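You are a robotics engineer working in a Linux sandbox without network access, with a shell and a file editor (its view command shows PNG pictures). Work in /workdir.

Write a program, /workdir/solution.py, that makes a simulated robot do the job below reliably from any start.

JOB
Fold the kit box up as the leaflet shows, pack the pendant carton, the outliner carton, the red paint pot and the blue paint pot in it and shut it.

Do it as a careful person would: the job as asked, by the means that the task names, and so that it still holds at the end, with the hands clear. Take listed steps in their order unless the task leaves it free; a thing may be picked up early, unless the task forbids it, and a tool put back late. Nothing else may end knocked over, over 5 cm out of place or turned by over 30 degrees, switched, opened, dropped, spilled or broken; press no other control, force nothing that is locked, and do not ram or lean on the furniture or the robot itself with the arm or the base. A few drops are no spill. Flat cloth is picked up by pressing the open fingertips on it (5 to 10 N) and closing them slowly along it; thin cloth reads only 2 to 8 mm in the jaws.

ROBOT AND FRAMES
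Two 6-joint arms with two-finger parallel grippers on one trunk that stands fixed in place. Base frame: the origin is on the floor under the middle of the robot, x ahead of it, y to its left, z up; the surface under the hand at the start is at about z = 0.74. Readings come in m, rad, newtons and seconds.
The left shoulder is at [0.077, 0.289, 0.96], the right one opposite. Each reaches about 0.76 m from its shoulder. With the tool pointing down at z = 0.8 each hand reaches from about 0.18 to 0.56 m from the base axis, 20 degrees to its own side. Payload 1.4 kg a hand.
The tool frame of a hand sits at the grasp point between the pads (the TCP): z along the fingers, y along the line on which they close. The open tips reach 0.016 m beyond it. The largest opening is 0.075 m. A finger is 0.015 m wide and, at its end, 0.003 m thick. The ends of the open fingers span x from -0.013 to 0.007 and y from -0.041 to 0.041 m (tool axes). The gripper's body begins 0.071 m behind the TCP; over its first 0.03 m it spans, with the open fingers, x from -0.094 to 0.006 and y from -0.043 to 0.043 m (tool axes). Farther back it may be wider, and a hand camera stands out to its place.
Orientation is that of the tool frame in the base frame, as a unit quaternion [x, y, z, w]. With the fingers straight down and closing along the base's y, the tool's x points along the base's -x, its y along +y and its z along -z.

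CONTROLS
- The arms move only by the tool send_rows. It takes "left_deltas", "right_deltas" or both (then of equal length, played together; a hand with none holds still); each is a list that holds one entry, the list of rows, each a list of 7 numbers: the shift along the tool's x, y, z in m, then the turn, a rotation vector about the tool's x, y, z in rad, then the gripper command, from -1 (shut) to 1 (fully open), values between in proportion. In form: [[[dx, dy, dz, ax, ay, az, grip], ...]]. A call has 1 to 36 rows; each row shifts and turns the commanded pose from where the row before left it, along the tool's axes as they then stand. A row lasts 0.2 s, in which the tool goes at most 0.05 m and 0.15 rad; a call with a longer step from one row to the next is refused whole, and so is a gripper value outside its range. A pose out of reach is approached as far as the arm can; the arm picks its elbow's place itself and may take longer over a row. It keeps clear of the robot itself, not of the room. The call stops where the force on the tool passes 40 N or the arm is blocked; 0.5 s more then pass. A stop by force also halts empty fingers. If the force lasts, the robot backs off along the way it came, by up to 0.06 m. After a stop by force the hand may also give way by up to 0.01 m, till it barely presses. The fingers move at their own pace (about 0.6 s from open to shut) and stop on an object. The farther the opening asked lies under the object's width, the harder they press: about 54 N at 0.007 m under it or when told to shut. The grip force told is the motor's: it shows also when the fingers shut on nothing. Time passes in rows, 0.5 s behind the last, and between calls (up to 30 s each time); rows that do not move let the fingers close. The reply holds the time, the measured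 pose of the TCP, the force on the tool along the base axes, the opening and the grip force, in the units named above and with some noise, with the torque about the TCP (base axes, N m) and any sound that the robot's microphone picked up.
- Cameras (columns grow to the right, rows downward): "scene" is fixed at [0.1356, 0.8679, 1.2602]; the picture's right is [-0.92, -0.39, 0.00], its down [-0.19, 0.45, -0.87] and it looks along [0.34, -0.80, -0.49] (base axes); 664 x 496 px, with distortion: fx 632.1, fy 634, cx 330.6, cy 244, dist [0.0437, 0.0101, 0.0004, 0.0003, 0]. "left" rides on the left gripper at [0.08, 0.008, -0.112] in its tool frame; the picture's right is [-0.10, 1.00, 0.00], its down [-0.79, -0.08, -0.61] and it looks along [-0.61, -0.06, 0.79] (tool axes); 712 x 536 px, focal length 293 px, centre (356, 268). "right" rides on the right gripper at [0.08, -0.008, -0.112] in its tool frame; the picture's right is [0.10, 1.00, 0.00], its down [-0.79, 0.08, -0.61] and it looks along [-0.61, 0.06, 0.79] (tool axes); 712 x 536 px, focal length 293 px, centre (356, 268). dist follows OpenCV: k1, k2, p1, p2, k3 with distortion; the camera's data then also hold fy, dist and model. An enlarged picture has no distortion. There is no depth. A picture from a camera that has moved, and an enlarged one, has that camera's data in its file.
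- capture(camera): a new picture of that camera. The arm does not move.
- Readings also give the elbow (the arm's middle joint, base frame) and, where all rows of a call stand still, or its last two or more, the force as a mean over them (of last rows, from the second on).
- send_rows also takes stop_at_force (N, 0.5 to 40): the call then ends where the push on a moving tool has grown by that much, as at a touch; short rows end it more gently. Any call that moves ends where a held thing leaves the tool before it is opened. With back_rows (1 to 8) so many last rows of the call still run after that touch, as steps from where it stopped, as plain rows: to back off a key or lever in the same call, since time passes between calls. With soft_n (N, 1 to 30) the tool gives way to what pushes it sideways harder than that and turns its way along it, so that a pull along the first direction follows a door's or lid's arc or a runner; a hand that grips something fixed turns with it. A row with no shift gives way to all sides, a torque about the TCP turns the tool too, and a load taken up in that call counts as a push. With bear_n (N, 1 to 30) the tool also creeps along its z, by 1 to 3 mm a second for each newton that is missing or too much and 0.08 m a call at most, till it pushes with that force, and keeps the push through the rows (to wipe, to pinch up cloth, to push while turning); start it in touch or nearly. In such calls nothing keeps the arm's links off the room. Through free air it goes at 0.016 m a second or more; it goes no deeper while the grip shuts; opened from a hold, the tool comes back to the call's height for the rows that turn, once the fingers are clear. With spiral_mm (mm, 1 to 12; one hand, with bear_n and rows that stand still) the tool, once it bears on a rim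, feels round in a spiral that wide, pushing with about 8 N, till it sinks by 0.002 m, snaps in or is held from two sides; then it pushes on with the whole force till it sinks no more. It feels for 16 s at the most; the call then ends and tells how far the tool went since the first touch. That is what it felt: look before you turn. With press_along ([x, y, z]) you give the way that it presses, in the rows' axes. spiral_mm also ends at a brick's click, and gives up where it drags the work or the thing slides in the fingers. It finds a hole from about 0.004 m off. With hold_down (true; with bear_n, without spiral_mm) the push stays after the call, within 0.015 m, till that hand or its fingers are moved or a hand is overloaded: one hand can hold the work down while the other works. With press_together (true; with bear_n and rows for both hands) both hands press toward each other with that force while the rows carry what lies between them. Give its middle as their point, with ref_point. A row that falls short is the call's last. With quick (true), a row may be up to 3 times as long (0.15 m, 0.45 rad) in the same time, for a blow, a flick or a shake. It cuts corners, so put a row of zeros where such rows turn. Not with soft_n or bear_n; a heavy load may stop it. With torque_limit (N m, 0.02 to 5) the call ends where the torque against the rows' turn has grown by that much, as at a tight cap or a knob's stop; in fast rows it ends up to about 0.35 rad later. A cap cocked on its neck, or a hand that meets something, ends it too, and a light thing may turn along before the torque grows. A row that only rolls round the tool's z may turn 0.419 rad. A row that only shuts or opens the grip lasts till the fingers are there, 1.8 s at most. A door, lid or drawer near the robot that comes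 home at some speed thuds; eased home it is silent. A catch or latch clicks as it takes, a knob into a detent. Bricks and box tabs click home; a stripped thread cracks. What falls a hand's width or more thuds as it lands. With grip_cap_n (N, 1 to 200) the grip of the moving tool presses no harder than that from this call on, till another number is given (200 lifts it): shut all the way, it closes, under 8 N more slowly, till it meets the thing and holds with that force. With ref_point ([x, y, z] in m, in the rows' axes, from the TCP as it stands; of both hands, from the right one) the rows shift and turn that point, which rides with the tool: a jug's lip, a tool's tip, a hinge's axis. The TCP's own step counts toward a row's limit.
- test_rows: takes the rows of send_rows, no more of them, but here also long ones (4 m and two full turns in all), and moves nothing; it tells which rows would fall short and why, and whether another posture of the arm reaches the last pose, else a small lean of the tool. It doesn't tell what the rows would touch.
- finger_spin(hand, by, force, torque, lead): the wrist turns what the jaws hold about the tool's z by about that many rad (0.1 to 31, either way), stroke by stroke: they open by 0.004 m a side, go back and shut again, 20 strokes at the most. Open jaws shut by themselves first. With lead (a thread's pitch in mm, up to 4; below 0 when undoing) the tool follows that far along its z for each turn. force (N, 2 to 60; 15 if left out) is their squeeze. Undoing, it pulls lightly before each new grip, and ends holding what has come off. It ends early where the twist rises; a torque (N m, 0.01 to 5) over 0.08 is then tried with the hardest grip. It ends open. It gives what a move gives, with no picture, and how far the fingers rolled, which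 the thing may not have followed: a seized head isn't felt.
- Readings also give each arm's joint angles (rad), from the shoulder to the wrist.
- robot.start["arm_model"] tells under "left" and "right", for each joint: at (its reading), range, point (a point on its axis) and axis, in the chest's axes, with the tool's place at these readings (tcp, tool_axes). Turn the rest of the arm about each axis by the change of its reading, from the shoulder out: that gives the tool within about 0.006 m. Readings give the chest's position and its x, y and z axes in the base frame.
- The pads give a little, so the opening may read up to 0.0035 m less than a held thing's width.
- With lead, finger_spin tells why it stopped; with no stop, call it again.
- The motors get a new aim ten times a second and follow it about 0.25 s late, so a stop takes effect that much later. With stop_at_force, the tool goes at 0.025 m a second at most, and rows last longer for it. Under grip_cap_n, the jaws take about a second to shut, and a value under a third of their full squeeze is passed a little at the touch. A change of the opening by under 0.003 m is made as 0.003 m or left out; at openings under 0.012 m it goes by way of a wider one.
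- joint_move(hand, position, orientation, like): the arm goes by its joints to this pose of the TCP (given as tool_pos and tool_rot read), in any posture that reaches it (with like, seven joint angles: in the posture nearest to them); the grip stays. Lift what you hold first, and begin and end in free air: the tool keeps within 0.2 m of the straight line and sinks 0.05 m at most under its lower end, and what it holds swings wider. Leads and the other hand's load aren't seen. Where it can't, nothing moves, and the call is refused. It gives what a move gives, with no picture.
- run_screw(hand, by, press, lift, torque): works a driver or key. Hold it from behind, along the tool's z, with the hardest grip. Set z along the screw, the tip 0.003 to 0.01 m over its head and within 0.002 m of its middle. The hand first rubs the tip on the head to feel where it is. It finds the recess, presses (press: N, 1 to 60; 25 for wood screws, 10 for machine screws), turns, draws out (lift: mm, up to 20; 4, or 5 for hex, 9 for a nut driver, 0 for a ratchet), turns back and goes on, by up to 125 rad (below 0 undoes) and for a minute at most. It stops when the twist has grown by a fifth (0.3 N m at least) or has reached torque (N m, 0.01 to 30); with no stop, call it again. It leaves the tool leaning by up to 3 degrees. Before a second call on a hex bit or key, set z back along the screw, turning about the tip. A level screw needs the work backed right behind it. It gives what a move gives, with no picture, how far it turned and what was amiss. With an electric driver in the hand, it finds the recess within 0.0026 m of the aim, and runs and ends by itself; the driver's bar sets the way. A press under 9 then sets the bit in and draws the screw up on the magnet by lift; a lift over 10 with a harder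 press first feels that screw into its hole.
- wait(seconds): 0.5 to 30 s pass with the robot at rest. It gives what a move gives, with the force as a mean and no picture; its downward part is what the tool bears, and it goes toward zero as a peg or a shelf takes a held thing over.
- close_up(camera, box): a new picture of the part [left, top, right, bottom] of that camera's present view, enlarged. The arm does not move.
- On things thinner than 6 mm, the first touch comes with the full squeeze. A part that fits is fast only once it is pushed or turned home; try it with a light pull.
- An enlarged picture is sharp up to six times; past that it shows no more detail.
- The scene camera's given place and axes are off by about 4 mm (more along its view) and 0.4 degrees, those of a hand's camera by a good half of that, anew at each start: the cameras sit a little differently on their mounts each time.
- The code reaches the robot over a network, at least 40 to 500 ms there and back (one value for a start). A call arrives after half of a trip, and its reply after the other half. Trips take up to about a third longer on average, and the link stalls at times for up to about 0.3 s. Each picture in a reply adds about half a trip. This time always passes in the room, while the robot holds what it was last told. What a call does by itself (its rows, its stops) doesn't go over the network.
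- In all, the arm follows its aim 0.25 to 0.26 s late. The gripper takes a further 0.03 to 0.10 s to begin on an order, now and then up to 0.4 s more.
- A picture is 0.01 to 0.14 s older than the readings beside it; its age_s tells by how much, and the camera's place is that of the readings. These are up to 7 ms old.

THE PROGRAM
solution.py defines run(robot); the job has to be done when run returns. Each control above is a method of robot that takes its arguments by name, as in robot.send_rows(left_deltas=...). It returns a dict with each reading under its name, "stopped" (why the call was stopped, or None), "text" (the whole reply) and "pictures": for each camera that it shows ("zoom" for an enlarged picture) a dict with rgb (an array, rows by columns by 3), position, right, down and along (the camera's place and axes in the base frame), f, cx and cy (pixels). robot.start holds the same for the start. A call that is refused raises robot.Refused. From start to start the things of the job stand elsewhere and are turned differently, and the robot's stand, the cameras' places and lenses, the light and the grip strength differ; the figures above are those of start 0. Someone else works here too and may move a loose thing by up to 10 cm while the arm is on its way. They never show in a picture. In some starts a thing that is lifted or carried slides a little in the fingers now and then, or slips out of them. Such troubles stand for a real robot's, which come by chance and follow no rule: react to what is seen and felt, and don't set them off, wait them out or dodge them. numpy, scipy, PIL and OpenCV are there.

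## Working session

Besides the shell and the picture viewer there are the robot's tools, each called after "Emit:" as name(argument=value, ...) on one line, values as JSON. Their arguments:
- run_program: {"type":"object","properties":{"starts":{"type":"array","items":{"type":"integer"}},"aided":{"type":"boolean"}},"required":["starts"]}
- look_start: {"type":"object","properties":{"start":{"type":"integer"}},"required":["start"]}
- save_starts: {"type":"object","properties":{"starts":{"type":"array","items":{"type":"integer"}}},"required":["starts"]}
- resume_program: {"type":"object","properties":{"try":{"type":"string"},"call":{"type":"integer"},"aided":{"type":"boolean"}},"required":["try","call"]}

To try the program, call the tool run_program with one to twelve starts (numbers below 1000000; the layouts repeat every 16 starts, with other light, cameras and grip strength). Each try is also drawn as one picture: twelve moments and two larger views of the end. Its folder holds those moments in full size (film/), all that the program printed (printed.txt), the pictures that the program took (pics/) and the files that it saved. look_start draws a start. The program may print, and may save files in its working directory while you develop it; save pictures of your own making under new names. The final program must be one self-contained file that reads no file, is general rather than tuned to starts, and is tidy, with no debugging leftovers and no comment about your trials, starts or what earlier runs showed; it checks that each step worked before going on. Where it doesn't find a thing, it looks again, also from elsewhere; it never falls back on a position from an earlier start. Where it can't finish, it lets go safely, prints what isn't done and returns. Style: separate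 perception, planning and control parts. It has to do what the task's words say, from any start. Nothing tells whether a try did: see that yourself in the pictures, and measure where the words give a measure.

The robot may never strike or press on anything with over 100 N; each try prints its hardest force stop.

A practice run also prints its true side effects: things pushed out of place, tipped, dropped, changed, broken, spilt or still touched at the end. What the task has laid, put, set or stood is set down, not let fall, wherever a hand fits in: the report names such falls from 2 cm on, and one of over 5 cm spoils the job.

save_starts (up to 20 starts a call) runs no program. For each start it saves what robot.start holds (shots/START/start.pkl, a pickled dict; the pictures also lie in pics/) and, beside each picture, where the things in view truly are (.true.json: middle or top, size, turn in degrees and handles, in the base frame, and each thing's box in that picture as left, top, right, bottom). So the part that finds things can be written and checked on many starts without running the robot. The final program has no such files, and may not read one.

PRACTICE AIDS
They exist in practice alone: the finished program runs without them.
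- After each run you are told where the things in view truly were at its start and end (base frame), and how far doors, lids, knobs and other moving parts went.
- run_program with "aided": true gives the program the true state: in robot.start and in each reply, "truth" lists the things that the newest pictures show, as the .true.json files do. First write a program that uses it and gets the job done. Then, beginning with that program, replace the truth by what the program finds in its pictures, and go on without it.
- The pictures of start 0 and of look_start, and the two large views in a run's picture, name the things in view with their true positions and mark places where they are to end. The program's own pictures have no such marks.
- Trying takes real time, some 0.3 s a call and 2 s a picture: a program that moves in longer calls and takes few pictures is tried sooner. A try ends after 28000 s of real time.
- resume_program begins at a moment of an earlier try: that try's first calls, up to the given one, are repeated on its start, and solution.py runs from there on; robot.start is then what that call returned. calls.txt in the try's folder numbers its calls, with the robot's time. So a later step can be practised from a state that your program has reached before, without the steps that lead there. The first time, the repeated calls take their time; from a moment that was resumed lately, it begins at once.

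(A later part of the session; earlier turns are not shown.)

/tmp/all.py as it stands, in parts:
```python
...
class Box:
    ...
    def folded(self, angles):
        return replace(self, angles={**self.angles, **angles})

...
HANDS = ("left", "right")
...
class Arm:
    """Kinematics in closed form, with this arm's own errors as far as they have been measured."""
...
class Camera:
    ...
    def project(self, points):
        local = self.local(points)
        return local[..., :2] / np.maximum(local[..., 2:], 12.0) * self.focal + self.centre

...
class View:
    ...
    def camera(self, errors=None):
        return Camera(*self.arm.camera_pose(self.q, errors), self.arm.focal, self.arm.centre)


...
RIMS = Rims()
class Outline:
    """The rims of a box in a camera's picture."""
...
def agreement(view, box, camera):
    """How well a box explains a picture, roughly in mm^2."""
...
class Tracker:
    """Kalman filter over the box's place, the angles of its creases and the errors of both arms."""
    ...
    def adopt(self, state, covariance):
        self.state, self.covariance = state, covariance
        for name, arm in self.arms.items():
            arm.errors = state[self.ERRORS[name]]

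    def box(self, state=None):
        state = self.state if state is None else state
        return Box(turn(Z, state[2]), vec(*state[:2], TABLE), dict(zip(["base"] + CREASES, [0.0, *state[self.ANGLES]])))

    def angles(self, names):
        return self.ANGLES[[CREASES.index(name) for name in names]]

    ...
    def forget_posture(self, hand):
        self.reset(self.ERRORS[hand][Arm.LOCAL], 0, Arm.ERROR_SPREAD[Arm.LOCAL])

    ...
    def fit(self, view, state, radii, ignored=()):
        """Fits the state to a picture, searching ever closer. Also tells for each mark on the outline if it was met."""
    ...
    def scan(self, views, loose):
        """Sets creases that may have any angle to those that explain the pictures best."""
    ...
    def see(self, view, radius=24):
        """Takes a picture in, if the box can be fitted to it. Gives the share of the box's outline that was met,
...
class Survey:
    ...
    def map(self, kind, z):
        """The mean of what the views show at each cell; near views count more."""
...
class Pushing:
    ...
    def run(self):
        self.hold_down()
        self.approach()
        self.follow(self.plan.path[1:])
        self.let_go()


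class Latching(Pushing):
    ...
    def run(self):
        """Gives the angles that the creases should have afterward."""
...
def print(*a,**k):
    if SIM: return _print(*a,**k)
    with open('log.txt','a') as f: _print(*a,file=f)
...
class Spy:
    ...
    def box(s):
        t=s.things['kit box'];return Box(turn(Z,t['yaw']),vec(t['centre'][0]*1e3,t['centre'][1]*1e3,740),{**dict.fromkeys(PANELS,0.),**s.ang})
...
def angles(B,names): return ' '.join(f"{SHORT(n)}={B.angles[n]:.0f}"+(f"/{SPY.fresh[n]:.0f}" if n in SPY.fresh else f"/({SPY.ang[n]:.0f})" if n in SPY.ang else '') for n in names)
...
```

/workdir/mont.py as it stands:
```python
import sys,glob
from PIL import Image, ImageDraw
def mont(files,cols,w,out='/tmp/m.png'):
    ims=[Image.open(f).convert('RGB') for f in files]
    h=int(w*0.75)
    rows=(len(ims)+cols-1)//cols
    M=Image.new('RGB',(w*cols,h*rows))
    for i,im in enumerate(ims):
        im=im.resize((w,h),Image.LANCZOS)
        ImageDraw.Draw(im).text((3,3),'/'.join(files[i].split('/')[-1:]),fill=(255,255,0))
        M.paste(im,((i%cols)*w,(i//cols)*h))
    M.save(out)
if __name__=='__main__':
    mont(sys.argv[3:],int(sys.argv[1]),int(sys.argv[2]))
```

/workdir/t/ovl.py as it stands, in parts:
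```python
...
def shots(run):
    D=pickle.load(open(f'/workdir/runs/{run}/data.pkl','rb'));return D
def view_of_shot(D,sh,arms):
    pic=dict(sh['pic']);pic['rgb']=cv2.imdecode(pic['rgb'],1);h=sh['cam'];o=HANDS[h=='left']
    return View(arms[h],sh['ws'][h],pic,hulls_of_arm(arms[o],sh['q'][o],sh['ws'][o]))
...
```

```bash
cd /workdir && cat t/ovl.py; echo ------; cat t/ov2.py; echo -----; sed -n 1,60p sim.py | cut -c1-200
```

```text
import sys;sys.path.insert(0,'/workdir/t')
from s1 import *
def shots(run):
    D=pickle.load(open(f'/workdir/runs/{run}/data.pkl','rb'));return D
def view_of_shot(D,sh,arms):
    pic=dict(sh['pic']);pic['rgb']=cv2.imdecode(pic['rgb'],1);h=sh['cam'];o=HANDS[h=='left']
    return View(arms[h],sh['ws'][h],pic,hulls_of_arm(arms[o],sh['q'][o],sh['ws'][o]))
def draw(view,T,state,extra=None):
    im=np.ascontiguousarray(view.rgb[...,::-1]) if hasattr(view,'rgb') else None
    return im
if __name__=='__main__':
    out=[]
    for run in sys.argv[1:]:
        D=shots(run);S=[s for s in D['shots'] if 'shutting' in s['step'] and 'scan' in s][:2]
        for i,s in enumerate(S):
            cv2.imwrite(f'/tmp/{run}_{i}.png',cv2.imdecode(s['pic']['rgb'],1)[...,::-1]);out.append(f'/tmp/{run}_{i}.png')
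    print(*out)
------
import sys;sys.path.insert(0,'/workdir/t')
from ovl import *
out=[]
for run in sys.argv[1:]:
    D=shots(run);arms={h:Arm(h,D['start']) for h in HANDS};T=Tracker(arms)
    s=[s for s in D['shots'] if 'shutting' in s['step'] and 'scan' in s][1]
    for hyp in (None,s['fresh']['flap']):
        T.adopt(*s['see'][0]['before']);v=view_of_shot(D,s,arms)
        if hyp: T.reset(T.angles(['flap']),hyp,.1)
        T.forget_posture(s['cam']);st,_,met=T.fit(v,T.state,T.RADII);B=T.box(st);print(run,hyp,[round(B.angles[n]) for n in('back','lid','flap')],met.mean(),len(met))
        cam=v.camera(st[T.ERRORS[s['cam']]]);im=np.ascontiguousarray(cv2.imdecode(s['pic']['rgb'],1)[...,::-1]);im=cv2.resize(im,None,fx=2,fy=2)
        w,l,f=(B.angles[n] for n in('back','lid','flap'))
        P=[B.at(x,*on_lid(w,l,153.5+r*cosd(f),r*sind(f))) for x,r in((67,0),(56,43),(-56,43),(-67,0))]
        cv2.polylines(im,[np.int32(cam.project(np.array(P))*2)],True,(0,255,0),1)
        print('  tip in box',B.local(arms[s['cam']].true_pose(v.q,st[T.ERRORS[s['cam']]])[0]+arms[s['cam']].true_pose(v.q,st[T.ERRORS[s['cam']]])[1]@TIP).round())
        cv2.imwrite(f'/tmp/o{len(out)}.png',im[0:640,400:1100]);out.append(f'/tmp/o{len(out)}.png')
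-----
"own rough physics model of blank + two soft arms, same API as the robot"
import sys,pickle,glob,os,time,numpy as np,mujoco,cv2
def load(*extra):
    G={'__name__':'sol'};src=''.join(open(f).read() for f in sorted(glob.glob('/workdir/src/[a-f]_*.py')))+open('/workdir/dev/aid.py').read()+''.join(open(f'/workdir/dev/{e}.py').read() for e in extra
    exec(compile(src,'/tmp/all.py','exec'),G);open('/tmp/all.py','w').write(src);G['KEEP']=False;G['SIM']=True
    return G
LIM={'side':135,'inner':155,'top':155,'front':160,'back':160,'lid':160}
f3=lambda v:' '.join('%.6f'%x for x in np.ravel(v))
class Sim:
    Refused=RuntimeError
    def __init__(s,G,pose=(367,32,4),state={},mu=.35,muf=.7,mut=.35,seed=0,err=0.,lock=(),load=0.):
        s.G=G;s.start=pickle.load(open('/workdir/shots/9/start.pkl','rb'));P=G['PANELS'];s.names=[n for n in P if n!='base'];rng=np.random.default_rng(seed);s.lock=list(lock);s.latched=False
        meshes=[];s.polys={}
        def mesh(n,pts): meshes.append(f'<mesh name="{n}" vertex="{f3(np.array(pts)/1e3)}"/>');return n
        def panel(n):
            p=P[n];o=np.array(p.outline,float);pv=np.array(p.pivot,float)
            if n=='inner': o=o[o[:,1]>-192]
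            rel=pv-(np.array(P[p.parent].pivot) if p.parent else 0);area=cv2.contourArea(o.astype(np.float32))*1e-6
            g=f'<geom type="mesh" mesh="{mesh(n,[(*(v-pv),z) for v in o for z in(-1.5,1.5)])}" mass="{area*.5}" friction="{mu}" contype="1" conaffinity="7"/>'+''.join(panel(c) for c in P if P[c].paren
            if not p.parent: return f'<body name="base" pos="{pose[0]/1e3} {pose[1]/1e3} .7415" euler="0 0 {np.radians(pose[2])}"><joint type="free" armature="1e-4"/>{g}</body>'
            return f'<body name="{n}" pos="{f3(rel/1e3)} 0"><joint name="{n}" axis="{f3(p.axis)} 0" range="-.3 {np.radians(LIM.get(n.rstrip("+-"),160))}" armature="1e-4" damping=".004" solreflimit=".0
        box=panel('base');arms='';act='';eq=''
        for sd in(1,-1):
            cs=lambda h,b,t:[(x,sd*y,15.5-h) for x in(6,b) for y in(0,t)]
            mesh(f'f{sd}a',cs(0,-7,3)+cs(25,-28,6));mesh(f'f{sd}b',cs(25,-28,6)+cs(48,-52,14));mesh(f'f{sd}c',cs(48,-52,14)+cs(72,-88,23))
        for h in('left','right'):
            m=np.array([1,-1 if h=='left' else 1,1.]);t='';n=0
            for j,(pos,ax) in enumerate(zip([(60,-300,960),(20,0,0),(0,0,264),(-60,0,245),(0,0,74),(0,0,0)],[2,1,1,1,0,1])):
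                kp=G['STIFFNESS'][j]/1e3;a=f3(np.eye(3)[ax]*m*m[1]);I='<inertial pos="0 0 0" mass=".2" diaginertia="1e-4 1e-4 1e-4"/>'
                give=f'<joint axis="{a}" stiffness="83" damping="1" armature=".002"/>' if j in(3,4) else ''
                t+=f'<body pos="{f3(np.array(pos)*m/1e3)}" gravcomp="1">{I}<joint name="{h}{j}" axis="{a}" armature="{kp*1e-3}" damping="{kp*.08}" frictionloss="{kp*G["DEAD_BAND"][j]*rng.uniform(.8,1.
                act+=f'<position joint="{h}{j}" kp="{kp}"/>'
            Rz=G['Arm'].ZERO_TURN;pt=(Rz@G['Arm'].TOOL)*m;Rz=Rz*np.outer(m,m);C=f'contype="2" conaffinity="{4|(16 if h=="left" else 8)}" priority="1" friction="{muf}" mass=".02"'.replace('contype="2"'
            t+=f'<body name="{h}" pos="{f3(pt/1e3)}" xyaxes="{f3(Rz[:,0])} {f3(Rz[:,1])}" gravcomp="1"><geom type="box" pos="-.044 0 -.086" size=".05 .043 .015" {C}/><geom type="cylinder" pos="-.044 0
            for sd in(1,-1): t+=f'<body gravcomp="1"><joint name="{h}f{sd}" type="slide" axis="0 {sd} 0" range="0 .0375" armature=".5" damping="60"/>'+''.join(f'<geom type="mesh" mesh="f{sd}{k}" {C}/>
            arms+=t+'</body>'*7;eq+=f'<joint joint1="{h}f1" joint2="{h}f-1" solref=".004 1" solimp=".99 .999 .001"/>';act+=f'<position joint="{h}f1" kp="30000" forcerange="-108 108"/>'
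        eq+='<connect name="latch" body1="inner" body2="base" anchor="0 -.0497 0" active="false" solref=".02 1"/>'
        s.m=M=mujoco.MjModel.from_xml_string(f'''<mujoco><compiler angle="radian"/><option timestep=".001" integrator="implicitfast" cone="elliptic" impratio="10"><flag multiccd="enable"/></option>
<default><geom solref=".004 1" solimp=".98 .995 .001"/></default><asset>{"".join(meshes)}</asset><worldbody><geom type="plane" size="2 2 1" pos="0 0 .74" contype="4" conaffinity="0" friction="{mut}" p
        s.d=D=mujoco.MjData(M);J=lambda n:M.joint(n).id;s.j=np.array([J(n) for n in s.names]);s.qa=M.jnt_qposadr[s.j];s.da=M.jnt_dofadr[s.j]
        M.eq_data[-1,3:6]=(0,-.0747,.0033);M.dof_solimp[s.da,:2]=.99,.999;M.dof_solref[s.da,0]=.004
        s.L=np.array([{'side':156,'back ear':48,'front ear':48,'front':155,'top':147,'inner':147,'back':153,'lid':145,'flap':134,'wing':140}[n.rstrip('+-')] for n in s.names])/156*rng.uniform(1-err*.1
        s.mx=np.array([float(state.get(n,(0,0))[0]) for n in s.names]);D.qpos[s.qa]=np.radians([state.get(n,(0,0))[1] for n in s.names])
        s.h={}
        for i,h in enumerate(('left','right')):
            a=G['Arm'](h,s.start);qa=M.jnt_qposadr[[J(f'{h}{j}') for j in range(6)]];off=rng.normal(0,1,6)*err*np.array([.004,.003,.003,.005,.005,.005])
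            s.h[h]=dict(a=a,qa=qa,c=slice(7*i,7*i+6),g=7*i+6,fa=M.jnt_qposadr[[J(f'{h}f1'),J(f'{h}f-1')]],off=off,cmd=a.start_joints.copy(),grip=.075,cap=54)
            D.qpos[qa]=D.ctrl[7*i:7*i+6]=a.start_joints+off;D.qpos[s.h[h]['fa']]=D.ctrl[7*i+6]=.0375
        if state.get('inner',(0,0))[1]>=100 and state['top'][1]>=80: s.latched=True;D.eq_active[-1]=1
        M.body_mass[M.body('base').id]+=load
        s.ang=np.zeros(len(s.names));s.step(.3);s.start={**s.start,**s.reply(),'truth':s.truth()};s.film=[]
    def place(s,rig,h,q,w=0):
        "teleport"
        H=s.h[h];s.d.qpos[H['qa']]=s.d.ctrl[H['c']]=q+H['off'];H['cmd']=q.copy();s.d.qpos[H['fa']]=s.d.ctrl[H['g']]=w/2e3;H['grip']=w/1e3;x=rig.hands[h];x.aim=x.command=q.copy();x.grip=w;rig.link.repl
    def step(s,T,goal={}):
        M,D=s.m,s.d;n=int(round(T/.01));a={h:D.ctrl[s.h[h]['c']].copy() for h in goal}
        for k in range(n):
            th=s.ang=np.degrees(D.qpos[s.qa]);mx=s.mx=np.maximum(s.mx,th);My=s.L*np.interp(mx,[14,40],[.19,.14]);top=np.maximum(mx,14);rest=np.maximum(.52*top-7,0)
            M.jnt_stiffness[s.j]=.89*My/np.radians(top-rest);M.qpos_spring[s.qa]=np.radians(rest);M.dof_frictionloss[s.da]=.11*My*np.interp(mx,[14,30],[.4,1])
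            for h,H in s.h.items():
```

```bash
cd /workdir && sed -n 1,235p src/b_models.py
```

```text
# ======================================================================================
# Model of the box
# ======================================================================================
# Box frame: origin on the table under the middle of the base, y toward the lid, z up.

CARD = 3.0  # thickness
TABLE = 740.0  # the arms' errors are reckoned so that the table is at this height


@dataclass
class Panel:
    parent: str
    pivot: tuple  # a point of its crease, in the flat blank
    axis: tuple  # direction of its crease
    outline: list


def mirrored(outline):
    return [(-x, y) for x, y in outline[::-1]]


def make_panels():
    def whole(half):
        return half + mirrored(half)

    panels = {
        "base": Panel("", (0, 0), (1, 0), whole([(76.5, -81.5), (76.5, 81.5)])),
        "front": Panel("base", (0, -81.5), (-1, 0), whole([(77.5, -134.5), (77.5, -81.5)])),
        "top": Panel("front", (0, -134.5), (-1, 0), whole([(73.5, -141.3), (73.5, -134.5)])),
        "inner": Panel("top", (0, -141.3), (-1, 0),
                       whole([(24, -191), (25.5, -194), (58, -194), (59.5, -191), (70.5, -191), (73.5, -141.3)])),
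        "back": Panel("base", (0, 81.5), (1, 0), whole([(76.5, 81.5), (76.5, 134.5)])),
        "lid": Panel("back", (0, 134.5), (1, 0), whole([(72.3, 134.5), (72.3, 288)])),
        "flap": Panel("lid", (0, 288), (1, 0), whole([(67, 288), (56, 331)])),
    }
    side = [(76.5, -78.2), (129.5, -78.2), (129.5, 78.2), (76.5, 78.2)]
    ear = [(79.7, 78.2), (127.7, 78.2), (127.7, 119), (118, 137), (79.7, 137)]
    wing = [(72, 138.5), (81, 140), (90, 146), (99, 156), (108, 170), (117, 189), (117, 262), (72, 279)]
    for sign, mark, placed in ((1, "+", list), (-1, "-", mirrored)):
        panels["side" + mark] = Panel("base", (76.5 * sign, 0), (0, -sign), placed(side))
        panels["back ear" + mark] = Panel("side" + mark, (0, 78.2), (1, 0), placed(ear))
        panels["front ear" + mark] = Panel("side" + mark, (0, -78.2), (-1, 0),
                                           placed([(x, -y) for x, y in ear[::-1]]))
        panels["wing" + mark] = Panel("lid", (72 * sign, 0), (0, -sign), placed(wing))
    return panels


PANELS = make_panels()
CREASES = list(PANELS)[1:]
GRID = block_points(np.arange(-128, 130, 8), np.arange(-190, 332, 8), (0,))
FACES = {name: GRID[inside_polygon(panel.outline, GRID)] for name, panel in PANELS.items()}
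PIVOTS, AXES = (np.array([vec(*getattr(PANELS[name], key), 0) for name in CREASES]) for key in ("pivot", "axis"))


def family(name):
    """A panel and all that hang on it."""
    return [name] + [n for child, panel in PANELS.items() if panel.parent == name for n in family(child)]


ROLLED = {"front": 90, "top": 56, "inner": 120, "side+": 89, "side-": 89, "front ear+": 90, "front ear-": 90}
LATCHED = ROLLED | {"top": 79, "inner": 101}


def rest_angle(folded_to):
    """The angle that a crease springs back to after it was held for a while."""
    return 0.6 * folded_to


@dataclass
class Box:
    R: np.ndarray
    origin: np.ndarray
    angles: dict = field(default_factory=lambda: dict.fromkeys(PANELS, 0.0))

    def at(self, x, y, z):
        return self.origin + self.R @ vec(x, y, z)

    def local(self, points):
        return (points - self.origin) @ self.R

    def folded(self, angles):
        return replace(self, angles={**self.angles, **angles})

    @property
    def yaw(self):
        return np.degrees(np.arctan2(self.R[1, 0], self.R[0, 0]))

    @property
    def lid_right(self):
        """Whether it is worked on with the lid to the robot's right."""
        return abs(self.yaw) > 115

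    @property
    def latched(self):
        return self.angles["front"] > 80 and self.angles["top"] > 70

    def moved(self, x, y, yaw):
        return replace(self, R=turn(Z, yaw), origin=vec(x, y, self.origin[2]))

    def toward(self, other, share, turn_share=None):
        """The box on its way to the place of another."""
        x, y, _ = self.origin + share * (other.origin - self.origin)
        return self.moved(x, y, self.yaw + (share if turn_share is None else turn_share) * wrapped(other.yaw - self.yaw))

    def apart(self, other):
        """About how far its parts are from those of another."""
        return np.linalg.norm(other.origin - self.origin) + 2.5 * abs(wrapped(other.yaw - self.yaw))

    def frames(self):
        """For each panel, the map (R, t) from the flat blank's mid-plane to the room."""
        frames = {"base": (self.R, self.at(0, 0, CARD / 2))}
        for name, fold, pivot in zip(CREASES, turn(AXES, [self.angles[name] for name in CREASES]), PIVOTS):
            R, t = frames[PANELS[name].parent]
            frames[name] = (R @ fold, R @ (pivot - fold @ pivot) + t)
        return frames

    def middle(self, name):
        R, t = self.frames()[name]
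        return R @ vec(*np.mean(PANELS[name].outline, 0), 0) + t

    def cloud(self):
        """Points all over the card."""
        return np.vstack([FACES[name] @ R.T + t for name, (R, t) in self.frames().items()])

    def hinges(self):
        """A point of each crease, and the direction of each."""
        R, t = (np.array(each)[1:] for each in zip(*self.frames().values()))
        return apply(R, PIVOTS) + t, apply(R, AXES)

    def crease(self, name):
        """A point of a panel's crease, its direction, the way out of the parent, the parent's normal."""
        panel = PANELS[name]
        R, t = self.frames()[panel.parent]
        axis, normal = R @ vec(*panel.axis, 0), R[:, 2]
        return R @ vec(*panel.pivot, 0) + t, axis, np.cross(normal, axis), normal

    def distance(self, points, ignore=()):
        """Distance of points from the panels that are off the table."""
        nearest = np.full(points.shape[:-1], 999.0)
        for name, (R, t) in self.frames().items():
            outline = np.array(PANELS[name].outline, float)
            if name not in ignore and self.local(outline @ R[:, :2].T + t)[:, 2].max() > 2 * CARD:
                low, high = vec(*outline.min(0), -CARD / 2), vec(*outline.max(0), CARD / 2)
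                nearest = np.minimum(nearest, block_distance((points - t) @ R, low, high))
        return nearest


# ======================================================================================
# Models of the other things
# ======================================================================================

@dataclass
class Placed:
    """Something that stands on a level surface."""
    origin: np.ndarray = None
    yaw: float = 0.0

    def at(self, x, y, z):
        return self.origin + turn(Z, self.yaw) @ vec(x, y, z)

    def local(self, points):
        return (points - self.origin) @ turn(Z, self.yaw)


class Table(Placed):
    """Its near right corner; x runs along the wall, y along the near edge."""

    def support(self, points):
        """How far points are from the edges; negative beyond them."""
        return self.local(points)[..., :2].min(-1)

    def wall_distance(self, points):
        return self.local(points)[..., 1]


class Leaflet(Placed):
    """The middle of its bottom edge; it leans back toward its x."""
    WIDTH, DEPTH, HEIGHT = 420.0, 180.0, 265.0

    def distance(self, points):
        x, y, z = np.moveaxis(self.local(points), -1, 0)
        before = (self.DEPTH * z - self.HEIGHT * x) / np.hypot(self.DEPTH, self.HEIGHT)
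        return np.hypot(np.maximum(np.maximum(before, z - self.HEIGHT), 0), np.maximum(np.abs(y) - self.WIDTH / 2 - 15, 0))


@dataclass
class Item(Placed):
    """A thing to pack: a carton with a white label, or a pot with a coloured lid."""
    name: str = ""
    size: tuple = ()
    colour: str = None  # of the lid, or of the stripe beside the label
    label: float = 0.0  # its width; a pot has none

    def rim(self, z=10.0):
        """Points round it."""
        around = turn(Z, np.arange(0, 360, 7.5)) @ X
        if self.label:
            around /= np.abs(around).max(1, keepdims=True)
        return self.origin + (around * self.size / 2 + z * Z) @ turn(Z, self.yaw).T

    def distance(self, points):
        local, (length, width, height) = self.local(points), self.size
        if not self.label:
            local = np.stack([np.linalg.norm(local[..., :2], axis=-1), 0 * local[..., 1], local[..., 2]], -1)
        return block_distance(local, vec(-length / 2, -width / 2, 0), vec(length / 2, width / 2, height))


ITEMS = [Item(name="pendant carton", size=(52, 52, 20), colour="green", label=39),
         Item(name="outliner carton", size=(85, 28, 20), label=21),
         Item(name="red paint pot", size=(39, 39, 24), colour="red"),
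         Item(name="blue paint pot", size=(39, 39, 24), colour="blue")]


# ======================================================================================
# Model of an arm
# ======================================================================================

HANDS = ("left", "right")
MOVING_JOINTS = [0, 1, 3, 4, 5, 6]  # the third of the seven readings never changes
STIFFNESS = vec(80, 80, 80, 10, 10, 10) * 1e3  # N mm / rad
DEAD_BAND = vec(0.007, 0.018, 0.013, 0.012, 0.011, 0.013)  # lag that the joints' friction causes
GIVE = vec(0.8, 0.8, 0.9, 7, 7, 5) * 1e-6  # rad / N mm that the motors do not read
MAX_OPENING = 75.0
TIP = vec(0, 0, 15.5)  # end of the shut fingers in the tool frame


def fingertip(side, opening, edge=0.0):
    """End of the pad of one finger (side +1 or -1) in the tool frame."""
    return TIP + vec(edge, side * opening / 2, 0)


def hand_spheres(opening):
    """Spheres (x, y, z, radius) in the tool frame that stand for the hand, the fingers' ends first."""
    spheres = []
    for height, thickness, back, count in ((1, 3, -6, 2), (12, 4.5, -17, 3), (25, 6, -30, 4), (42, 12, -50, 5),
```

```bash
cd /workdir && cat > t/cf.py <<'E'
import sys;sys.path.insert(0,'/workdir/t')
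from ovl import *
def one(run):
    D=shots(run);arms={h:Arm(h,D['start']) for h in HANDS};T=Tracker(arms);rows=[]
    for i,s in enumerate(D['shots']):
        for sc in s.get('scan',[])[:1]:
            if sc['n']<2: continue
            T.adopt(*sc['before']);V=[view_of_shot(D,x,arms) for x in D['shots'][i-sc['n']+1:i+1]];fresh={}
            for x in D['shots'][i-sc['n']+1:i+1]: fresh|=x['fresh']
            T.scan(V,sc['loose']);b=T.state,T.covariance;res=[]
            for order in (V,V[::-1]):
                T.adopt(*b);sh=[T.see(v,45) or 0 for v in order];B=T.box()
                err={n:B.angles[n]-a for n,a in fresh.items() if n not in('top','inner')};n=max(err,key=lambda n:abs(err[n])) if err else None
                res.append((sh,n,err.get(n,0),err.get(sc['loose'][0],0)))
            rows.append((run[-7:],s['step'][:22],res))
    return rows
if __name__=='__main__':
    rows=sum(Pool(2).map(one,[os.path.basename(d) for d in sorted(glob.glob('/workdir/runs/063_*'))]),[])
    pickle.dump(rows,open('/tmp/cf.pkl','wb'));print(len(rows))
    for r,st,res in rows:
        if min(res[0][0])<.88 or abs(res[0][2])>5 or abs(res[0][3])>3: print(r,st,*['| %s %s %.0f %.0f'%(' '.join('%.0f'%(100*x) for x in sh),n,e,e0) for sh,n,e,e0 in res])
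E
time python3 t/cf.py
```

```text
multiprocessing.pool.RemoteTraceback: 
"""
Traceback (most recent call last):
  File "/workdir/t/cf.py", line 10, in one
    T.scan(V,sc['loose']);b=T.state,T.covariance;res=[]
    ~~~~~~^^^^^^^^^^^^^^^
  File "/tmp/all.py", line 2851, in f
    if before: before(*a,**k)
               ~~~~~~^^^^^^^^
  File "/tmp/all.py", line 2863, in _scan
    def _scan(T,views,loose): SPY.shots[-1].setdefault('scan',[]).append(dict(before=(T.state,T.covariance),n=len(views),loose=loose)) if SPY.shots else 0
                                                                                                                                          ^^^
NameError: name 'SPY' is not defined. Did you mean: 'Spy'?
"""

The above exception was the direct cause of the following exception:

Traceback (most recent call last):
  File "/workdir/t/cf.py", line 18, in <module>
    rows=sum(Pool(2).map(one,[os.path.basename(d) for d in sorted(glob.glob('/workdir/runs/063_*'))]),[])
             ~~~~~~~~~~~^^^^^^^^^^^^^^^^^^^^^^^^^^^^^^^^^^^^^^^^^^^^^^^^^^^^^^^^^^^^^^^^^^^^^^^^^^^^^
NameError: name 'SPY' is not defined

real	0m0.951s
user	0m1.182s
sys	0m0.244s
```

```bash
cd /workdir && sed -i 's/^def shots(run):/import types;G["SPY"]=types.SimpleNamespace(shots=[],things={},fresh={})\ndef shots(run):/' t/ovl.py && time python3 t/cf.py
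```

```text
254
start10 folding the back ear+ | 97 98 back ear+ 4 4 | 98 98 back ear+ 3 3
start10 lifting the wing- | 83 92 wing- 5 5 | 98 97 back ear+ 2 1
start10 folding the wing- | 80 91 wing- 11 11 | 94 94 wing- 2 2
start10 lifting the flap | 92 84 wing- 13 1 | 86 93 wing- 7 1
start10 folding the flap | 92 82 wing- 14 -0 | 83 94 wing- 8 1
start10 raising the lid | 97 99 wing- 14 -1 | 98 95 wing- 14 -1
start10 shutting the lid | 95 97 wing- 4 -3 | 98 95 wing- 4 -4
start16 lifting the wing+ | 94 76 flap -1 1 | 80 95 back ear+ 1 1
start16 lifting the wing- | 97 95 back ear+ 6 0 | 94 92 back ear+ 6 -0
start16 folding the flap | 84 82 flap 8 8 | 90 96 back ear+ 5 1
start16 shutting the lid | 96 97 wing- -5 -4 | 96 96 wing+ -5 -5
start18 folding the side+ | 87 93 front ear+ 2 1 | 93 86 front ear+ 2 1
start18 folding the back ear- | 94 97 back ear- 4 4 | 70 84 side- 7 -1
start18 folding the wing+ | 94 99 back ear- 6 0 | 99 94 back ear- 6 0
start18 lifting the wing- | 96 95 back ear+ 9 -0 | 95 95 back ear+ 9 -1
start18 folding the wing- | 98 99 back ear+ 8 0 | 99 98 back ear+ 8 -0
start18 lifting the flap | 92 91 back ear+ 8 1 | 92 92 back ear+ 8 1
start18 folding the flap | 91 91 back ear+ 8 1 | 90 92 back ear+ 8 1
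start18 shutting the lid | 91 98 wing+ -7 -4 | 98 90 wing+ -7 -5
start19 folding the side- | 94 76 side- 4 4 | 77 83 side- 3 3
start19 folding the back ear+ | 97 97 back ear+ 3 3 | 94 95 side- -5 2
start19 folding the back ear- | 97 84 back ear+ 5 2 | 81 96 back ear+ 6 4
start19 folding the front ear- | 95 81 back ear- 3 -2 | 85 93 front ear- -5 -5
start19 lifting the wing+ | 87 78 flap -1 -0 | 84 87 flap -1 0
start19 folding the flap | 94 96 back ear+ 6 1 | 95 94 back ear+ 6 1
start19 raising the lid | 92 86 lid 2 0 | 89 92 lid 2 0
start19 shutting the lid | 96 96 back ear- 6 -4 | 95 95 back ear- 6 -4
start20 folding the back ear+ | 96 97 back ear+ 3 3 | 96 96 back ear+ 2 2
start20 latching the front wal | 86 100 back ear- 3 -2 | 100 88 back ear- 3 -2
start20 lifting the wing+ | 84 91 back ear+ 4 1 | 92 84 back ear+ 1 1
start20 shutting the lid | 95 94 back ear- -5 -4 | 95 94 back ear- -6 -5
start21 folding the back ear+ | 95 98 back ear+ 3 3 | 98 96 back ear+ 3 3
start21 folding the back ear- | 96 89 back ear+ 5 2 | 89 97 side+ 2 2
start21 lifting the wing+ | 87 99 back ear- 3 1 | 99 89 back ear- 4 1
start21 folding the wing+ | 97 87 back ear- 5 1 | 86 99 back ear- 5 1
start21 lifting the wing- | 96 89 back ear+ 5 -1 | 89 97 back ear+ 5 -1
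start21 lifting the wing- | 96 95 back ear+ 7 -0 | 95 96 back ear+ 7 -0
start21 lifting the flap | 87 92 back ear+ 3 1 | 94 87 back ear+ 3 2
start21 folding the flap | 88 89 back ear+ 6 1 | 89 88 back ear+ 6 1
start21 shutting the lid | 99 96 wing+ -7 -3 | 98 98 wing+ -7 -4
start22 folding the back ear- | 96 97 back ear- 6 6 | 82 86 side- 7 7
start22 folding the front ear+ | 99 85 back ear+ 3 -1 | 85 99 back ear+ 3 -1
start22 folding the front ear- | 98 81 back ear+ 4 -0 | 82 98 back ear+ 4 1
start22 folding the front ear- | 97 82 back ear+ 4 -0 | 80 97 back ear+ 4 0
start22 lifting the wing+ | 88 98 back ear- 1 -0 | 97 88 back ear- 1 -1
start22 shutting the lid | 92 95 lid -5 -5 | 98 90 back ear- -6 -5
start23 folding the back ear+ | 94 98 back ear+ 3 3 | 99 95 back ear+ 3 3
start23 latching the front wal | 86 89 back ear+ -2 0 | 91 98 front -2 -2
start23 lifting the wing+ | 98 87 back ear+ 1 1 | 85 99 back ear+ 1 0
start23 lifting the wing- | 95 96 back ear+ 7 -0 | 96 95 back ear- 3 -0
start23 folding the wing- | 99 96 back ear+ 5 1 | 98 99 back ear+ 6 1
start23 folding the flap | 95 90 back ear+ 7 1 | 90 95 back ear+ 7 1
start23 shutting the lid | 95 96 wing- -6 -4 | 97 97 wing- -6 -4
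start24 folding the side+ | 94 75 side+ 8 8 | 46 94 side+ 9 9
start24 latching the front wal | 90 95 front ear- -7 -1 | 87 74 side+ 10 2
start24 latching the front wal | 98 97 front ear- -9 -1 | 97 95 front ear- -9 -2
start24 latching the front wal | 97 88 front ear- -16 -0 | 93 91 front ear- -16 -0
start24 latching the front wal | 96 96 front ear- -10 -2 | 98 97 front ear- -10 -2
start24 latching the front wal | 98 96 front ear- -10 -1 | 95 98 front ear- -10 -1
start24 latching the front wal | 94 96 front ear+ 10 0 | 98 93 front ear+ 10 -1
start25 folding the back ear- | 96 88 back ear+ 5 0 | 90 96 back ear+ 5 1
start25 raising the front wall | 94 93 back ear- 5 0 | 93 94 back ear- 6 0
start25 latching the front wal | 91 91 back ear- 5 1 | 92 88 back ear- 6 -0
start25 lifting the wing+ | 92 84 back ear+ 4 1 | 85 93 side+ 1 1
start25 lifting the wing- | 97 98 back ear+ 6 -1 | 98 97 back ear+ 6 -1
start25 lifting the flap | 93 96 back ear+ 6 1 | 98 93 back ear+ 6 1
start25 lifting the flap | 94 90 back ear+ 6 1 | 91 95 back ear+ 6 1
start25 folding the flap | 93 91 back ear+ 7 1 | 91 92 back ear+ 7 1
start25 shutting the lid | 98 99 wing+ -6 -4 | 96 98 wing+ -6 -4
start26 folding the back ear+ | 95 98 back ear+ 3 3 | 98 97 back ear+ 3 3
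start26 folding the front ear- | 95 98 front ear- 5 5 | 98 66 side- -13 11
start26 raising the front wall | 98 96 front ear- 5 -1 | 97 98 front ear- 5 -1
start26 latching the front wal | 87 95 front -1 -1 | 98 96 front -1 -1
start26 lifting the wing- | 92 97 back ear+ 7 -1 | 97 91 back ear+ 4 -1
start26 lifting the flap | 92 93 back ear+ 7 1 | 94 93 back ear+ 7 1
start26 folding the flap | 93 93 back ear+ 8 1 | 93 94 back ear+ 8 1
start26 shutting the lid | 93 91 back ear- -6 -4 | 91 87 back ear- -6 -5
start27 lifting the side+ | 87 77 side+ -41 -41 | 92 73 side+ -33 -33
start27 lifting the side+ | 92 79 side+ -27 -27 | 88 78 side+ -37 -37
start27 folding the back ear+ | 96 97 back ear+ 3 3 | 98 96 back ear+ 3 3
start27 folding the back ear- | 98 99 back ear- 3 3 | 99 98 back ear- 3 3
start27 shutting the lid | 96 87 back ear- -6 -4 | 88 86 lid -13 -13
real	4m12.127s
user	8m13.:00s
sys	0m0.648s
```

```bash
cd /workdir && awk '/^== lifting the side\+/,/^== lifting the inner/' runs/063_start27/log.txt | cut -c1-200; grep -h -B3 -A3 "STOP.*force" runs/063_start*/log.txt | grep -v "^ *lag\|regain" | cut -c1-170 | head -90
```

```text
== lifting the side+ (call 110, t 260, real 115)
  carry pend right 1.35 [581 -72] (0 -34,-0) -> [ 530 -260  740] (0 -34,-0)
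    seen (array([3, 1]), np.int64(-2)) w68.0 true [ 2 -3  0] 0
    seen (array([0, 1]), np.int64(-2)) w59.8 true [ 3 -3  0] 0
  carry outl right 1.26 [332  24] (130 21,-25) -> [ 630 -180  740] (40 -25,-21)
    seen (array([2, 1]), np.int64(2)) w44.7 true [5 2 0] 0
    seen (array([4, 6]), np.int64(0)) w36.3 true [ 2 -2  0] 0
  carry blue right 1.42 [ 470 -165] (120 -6,10) -> [ 550 -200  740] (120 -6,10)
    seen (array([3, 1]), np.int64(0)) w55.2 true [ 1 -2  0] 0
    seen (array([2, 1]), np.int64(0)) w46.8 true [-3 -5  0] 0
  slide left 1.00 [-80   0  32] by [ -96 -108]
  box [377  40] 12 [3 0]  | 84[3] 99 99
  lever left [56 50] -1 0 36 1.03
    0/0 i14: 75/0/21 0.4 0.3 -0.1 0.4 0.0 0.7 1.4 r-2.8 b64/14 64/10/20 60/8/20
    23/18 i18: 75/0/22 b66/5 63/5/21 57/8/20 50/7/18
    35/26 i24: 75/0/21 b65/10 58/9/22 52/7/21 47/7/19
  box [359  35] 13 [2 3] s+=-3/39 | 97[1] 95 94 96 87 77
  lever left [56  0] -1 -4 36 0.76
    -3/39 i14: 75/0/20 0.3 0.3 0.1 0.4 0.6 1.4 2.1 r-2.5 b55/4 39/1/20
  box [364  33] 13 [4 0] s+=13/39 | 77[3] 92 79
  slide left 1.00 [-81   0  32] by [-7 33]
  box [357  64] 12 [0 0]  | 88[2] 96 98
  lever left [51 50] -1 10 42 0.81
    36/39 i24: 74/0/21 b55/3 43/0/22 30/0/22 16/4/26
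  box [361  66] 12 [3 2] s+=81/80 | 94[1] 95 99 98
== folding the side+ (call 287, t 644, real 261)
  lever left [49 50] -1 10 42 1.18
STOP 303 stopped in row 3 (left hand): the held thing left the tool; the commanded pose is now the 
    79/80 i27: 48/0/21 35/0/21 29/4/22 26/4/22 21/2/21 18/5/22 13/3/18
    regain left [  1. -24.  18. -22.  11.   5.]
  box [357  64] 13 [3 2] s+=82/81 | 95[1] 99 99
== lifting the inner (call 312, t 703, real 281)
== lifting the side+ (call 32, t 76, real 48)
  lever left [56  0] -1 -8 42 1.30
    -0/-0 i14: 75/0/19 -0.5 -0.7 -0.5 -0.7 0.1 1.0 r-1.9 b64/12 64/10/21 60/8/25
STOP 65 stopped in row 5 (left hand): the force on the tool passed its limit at 40 N (the readings
Trying again: the left arm did not get through: stopped in row 5 (left hand): the force on the tool passed its limit at 40 N (the readings are from after the stop); the c
    withdraw     18/18 i17: 75/0/20 b67/8 60/9/23 54/7/25
--
    -0/-0 i14: 75/0/19 0.2 0.3 -0.1 -0.1 0.8 0.8 1.7 r-2.6 b66/12 66/10/21 62/8/22
    17/19 i16: 74/0/23 b62/9 56/10/21 49/14/21 48/10/22
    21/21 i18: 74/0/20 b59/11 55/6/21 50/9/20 46/21/21
STOP 95 stopped in row 4 (left hand): the force on the tool passed its limit at 40 N (the readings
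Trying again: the left arm did not get through: stopped in row 4 (left hand): the force on the tool passed its limit at 40 N (the readings are from after the stop); the c
    withdraw     25/24 i19: 74/0/20 b63/10
--
  box [373  36] -12 [-1 -1]  | 91[1] 87 94
  lever right [ 56 -50] 1 0 30 0.91
    -0/0 i14: 75/0/20 -0.3 -0.0 -0.2 -0.3 -0.0 1.1 r-2.1 b69/12 69/10/21 65/8/22
STOP 174 stopped in row 4 (right hand): the force on the tool passed its limit at 40 N (the reading
Trying again: the right arm did not get through: stopped in row 4 (right hand): the force on the tool passed its limit at 40 N (the readings are from after the stop); the
    withdraw     16/19 i16: 74/0/21 b66/6 60/6/20 53/7/19
--
    0/0 i20: 75/0/16 -0.6 -0.1 0.1 -0.1 0.4 0.9 r-2.0 b62/13 59/0/20
  box [388  23] -16 [0 1] top=79/91 inner=101/89 w-=0/0 | 94[1] 93 97
  lever left [-45 215] 1 0 30 0.93
STOP 671 stopped in row 2 (left hand): the force on the tool passed its limit at 40 N (the readings
Trying again: the left arm did not get through: stopped in row 2 (left hand): the force on the tool passed its limit at 40 N (the readings are from after the stop); the c
    withdraw     0/0 i20: 75/0/17 0.5 0.8 0.8 1.0 1.5 1.4 1.9 r-3.0
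--
== lifting the side+ (call 32, t 68, real 46)
  lever left [ 56 -50] -1 0 30 0.74
    -0/-0 i14: 75/0/21 0.5 0.3 0.1 0.2 0.4 1.1 1.1 1.4 r-3.8 b64/13 63/10/21 47/0/17
STOP 63 stopped in row 4 (left hand): the force on the tool passed its limit at 40 N (the readings
Trying again: the left arm did not get through: stopped in row 4 (left hand): the force on the tool passed its limit at 40 N (the readings are from after the stop); the c
    withdraw     14/13 i16: 74/0/21
--
  box [385  19] -4 [6 2]  | 97[1] 95 96
  lever left [-45 230] 1 0 36 1.20
STOP 658 stopped in row 2 (left hand): the force on the tool passed its limit at 40 N (the readings
Trying again: the left arm did not get through: stopped in row 2 (left hand): the force on the tool passed its limit at 40 N (the readings are from after the stop); the c
    withdraw     0/0 i20: 75/0/16 0.3 0.8 0.3 0.9 0.8 1.1 1.9 r-2.8
--
  lever left [-56  25] 1 8 25 0.70
    -0/-0 i14: 75/0/16 -0.8 -0.8 -0.3 -0.5 -0.3 0.8 r-2.0 b69/14 69/11/26 65/10/26
    16/17 i16: 74/0/16 b57/14 54/14/27 51/10/26 50/6/27
STOP 77 stopped in row 3 (left hand): the force on the tool passed its limit at 40 N (the readings
Trying again: the left arm did not get through: stopped in row 3 (left hand): the force on the tool passed its limit at 40 N (the readings are from after the stop); the c
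    withdraw     23/24 i18: 74/0/17 b66/9 63/12/26 58/10/26
--
  slide right 1.00 [ 77 -45  32] by [-19 -19]
  box [388  15] -4 [ 1 -2] inner=101/96 | 99[2] 96 94
  lever left [-45 230] 1 0 30 1.00
STOP 730 stopped in row 3 (left hand): the force on the tool passed its limit at 40 N (the readings
Trying again: the left arm did not get through: stopped in row 3 (left hand): the force on the tool passed its limit at 40 N (the readings are from after the stop); the c
    withdraw     -0/0 i20: 75/0/18 -0.7 -0.4 -0.5 -0.3 -0.4 0.9 r-2.0
--
  slide left 1.00 [77 45 32] by [33 -9]
  box [390  14] -3 [2 4]  | 94[1] 91 92
  lever left [-45 230] -1 0 36 1.20
STOP 654 stopped in row 2 (left hand): the force on the tool passed its limit at 40 N (the readings
Trying again: the left arm did not get through: stopped in row 2 (left hand): the force on the tool passed its limit at 40 N (the readings are from after the stop); the c
    withdraw     1/0 i20: 75/0/19 -0.1 0.6 0.3 0.5 0.6 1.1 1.7 r-2.6
  box [389  13] -3 [3 3] w-=0/1 | 97[2] 91 96
  lever left [-45 245] 1 0 36 1.19
STOP 680 stopped in row 7 (left hand): the force on the tool passed its limit at 40 N (the readings
Trying again: the left arm did not get through: stopped in row 7 (left hand): the force on the tool passed its limit at 40 N (the readings are from after the stop); the c
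    withdraw     0/1 i20: 75/0/20 -0.5 0.1 0.1 0.2 0.6 0.8 r-2.2 b64/13 63/9/27
```

```bash
cd /workdir && cat > t/cf2.py <<'E'
import sys;sys.path.insert(0,'/workdir/t')
from ovl import *
def overlay(v,T,st,sh):
    cam=v.camera(st[T.ERRORS[v.arm.name]]);o=Outline(T.box(st),cam);im=np.ascontiguousarray(cv2.imdecode(sh['pic']['rgb'],1)[...,::-1])
    for poly in np.split(np.int32(cam.project(o.middle)),RIMS.starts): cv2.polylines(im,[poly],True,(0,255,0),1)
    return im
if __name__=='__main__':
  run,step=sys.argv[1:3];D=shots(run);arms={h:Arm(h,D['start']) for h in HANDS};T=Tracker(arms);k=0
  for i,s in enumerate(D['shots']):
    for sc in s.get('scan',[])[:1]:
        if sc['n']<2 or step not in s['step']: continue
        T.adopt(*sc['before']);S=D['shots'][i-sc['n']+1:i+1];V=[view_of_shot(D,x,arms) for x in S];n=sc['loose'][0]
        print('exp',T.box().angles[n],'true',s['ang'][n])
        fitted=[]
        for v in V:
            T.forget_posture(v.arm.name);st=T.fit(v,T.state,T.RADII[:-3],sc['loose'])[0];fitted.append((v,T.box(st),v.camera(st[T.ERRORS[v.arm.name]])))
            w=np.array([agreement(v,fitted[-1][1].folded({n:a}),fitted[-1][2]) for a in range(0,97,6)]);print(np.int32(w-w.max()))
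        T.scan(V,sc['loose']);print('scan',T.box().angles[n])
        for v,x in zip(V,S):
            r=T.see(v,45);print(r,T.box().angles[n]);cv2.imwrite(f'/tmp/o{k}.png',overlay(v,T,T.state,x));k+=1
E
python3 t/cf2.py 063_start27 "lifting the side+"; python3 mont.py 2 712 /tmp/o0.png /tmp/o1.png /tmp/o2.png /tmp/o3.png
```

```text
exp 47.19759674211382 true 38.7
[     0   -478   -838   -897   -948   -621   -272   -213   -544  -2016  -3797  -5881  -7983 -10171 -12482 -14780 -15875]
[     0   -294   -699   -858  -1027   -899   -773   -790  -1247  -2010  -3323  -4729  -6478  -8295 -10395 -12723 -14841]
scan 0.0
0.8653846153846154 -4.581332047001211
0.7730496453900709 -2.621206565152488
exp -2.649691272612707 true 39.1
[  -495      0   -128   -530   -623   -639   -539   -188  -1100  -1700  -3024  -4522  -6224  -8136 -10181 -12517 -14990]
[     0   -623   -957  -1281  -1268  -1057   -683   -941   -996  -2347  -4067  -6168  -8417 -10630 -13008 -15512 -17372]
scan 0.0
0.9172661870503597 13.422503748411247
0.7924528301886793 12.530128270944179
exp 78.35050571675654 true 79.9
[ -8121  -9081  -9706 -10342 -10661 -10698 -10577 -10256 -11208 -10385  -8976  -7347  -5299      0   -755  -4208  -6607]
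[-11386 -12223 -12936 -13183 -13379 -13229 -13009 -13864 -12896 -11614  -9923  -7953  -5616      0   -669  -4557  -6900]
scan 78.35050571675654
0.9924812030075187 80.5475421055678
0.9803921568627451 80.51270791517145
```

View /tmp/m.png

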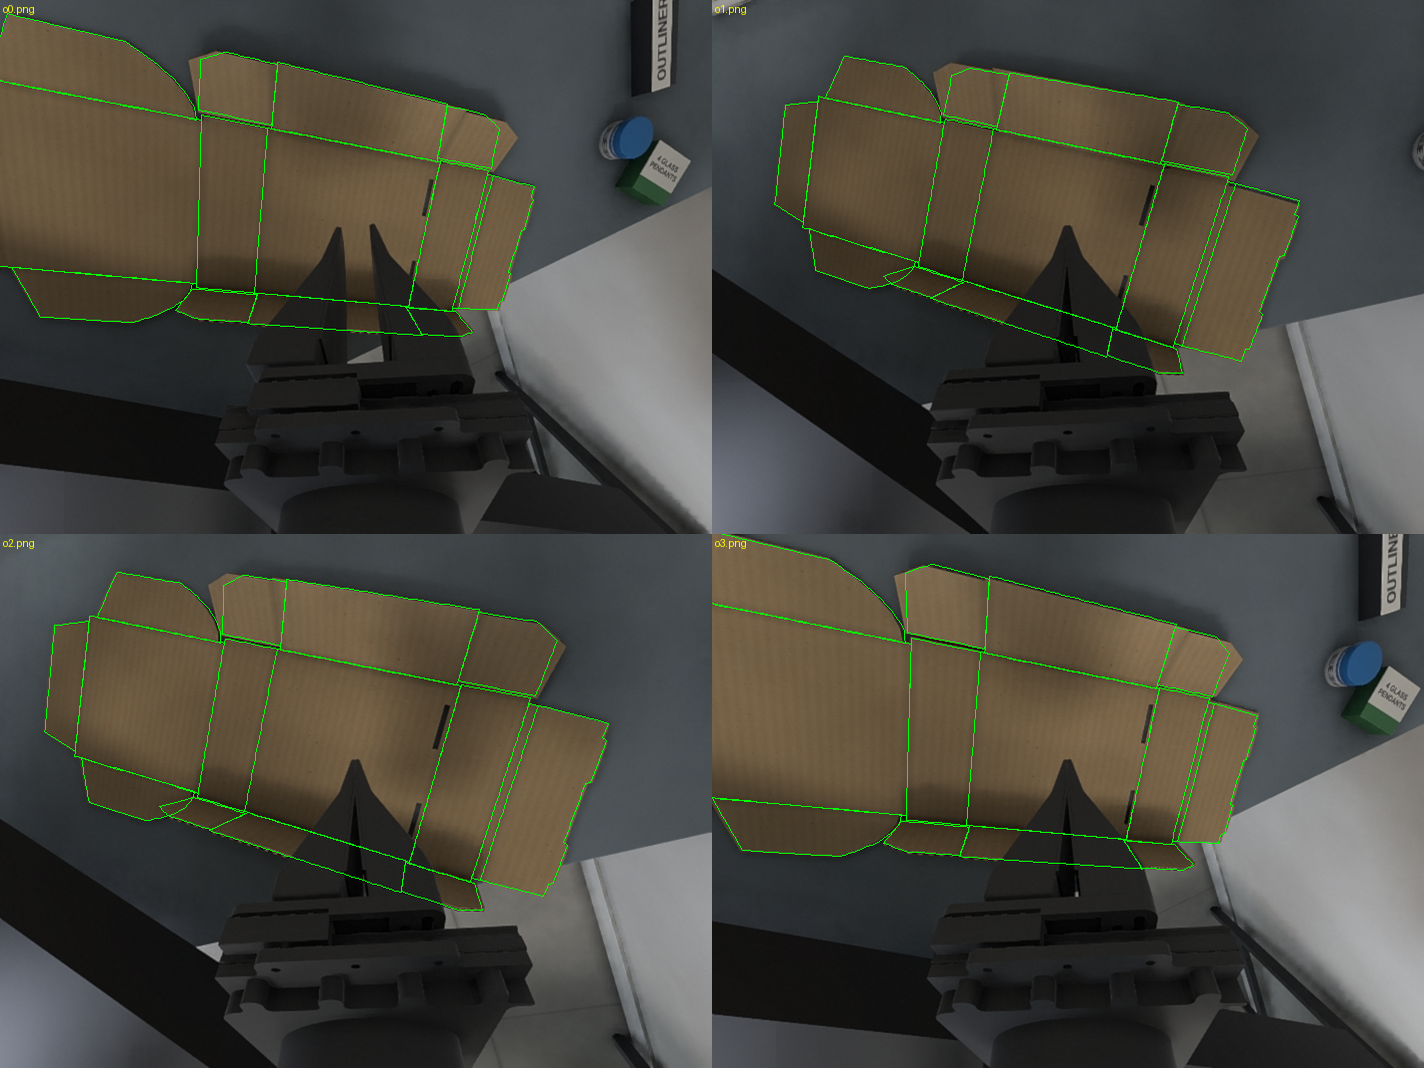

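```bash
cd /workdir && python3 t/cf2.py 063_start24 "folding the side+"; python3 mont.py 2 712 /tmp/o0.png /tmp/o1.png
```

```text
exp 81.0 true 72.2
[-24664 -24679 -24488 -24695 -24658 -23866 -22367 -20868 -19068 -16673 -14198 -11457  -8232  -3872  -2187      0  -2534]
[-14256 -14256 -14238 -14019 -14193 -14417 -13626 -12469 -10921  -9276  -7221  -4329      0  -2859  -2534  -3592  -5637]
scan 90.0
0.9402985074626866 81.24160995200961
0.7522935779816514 80.44126656844419
```

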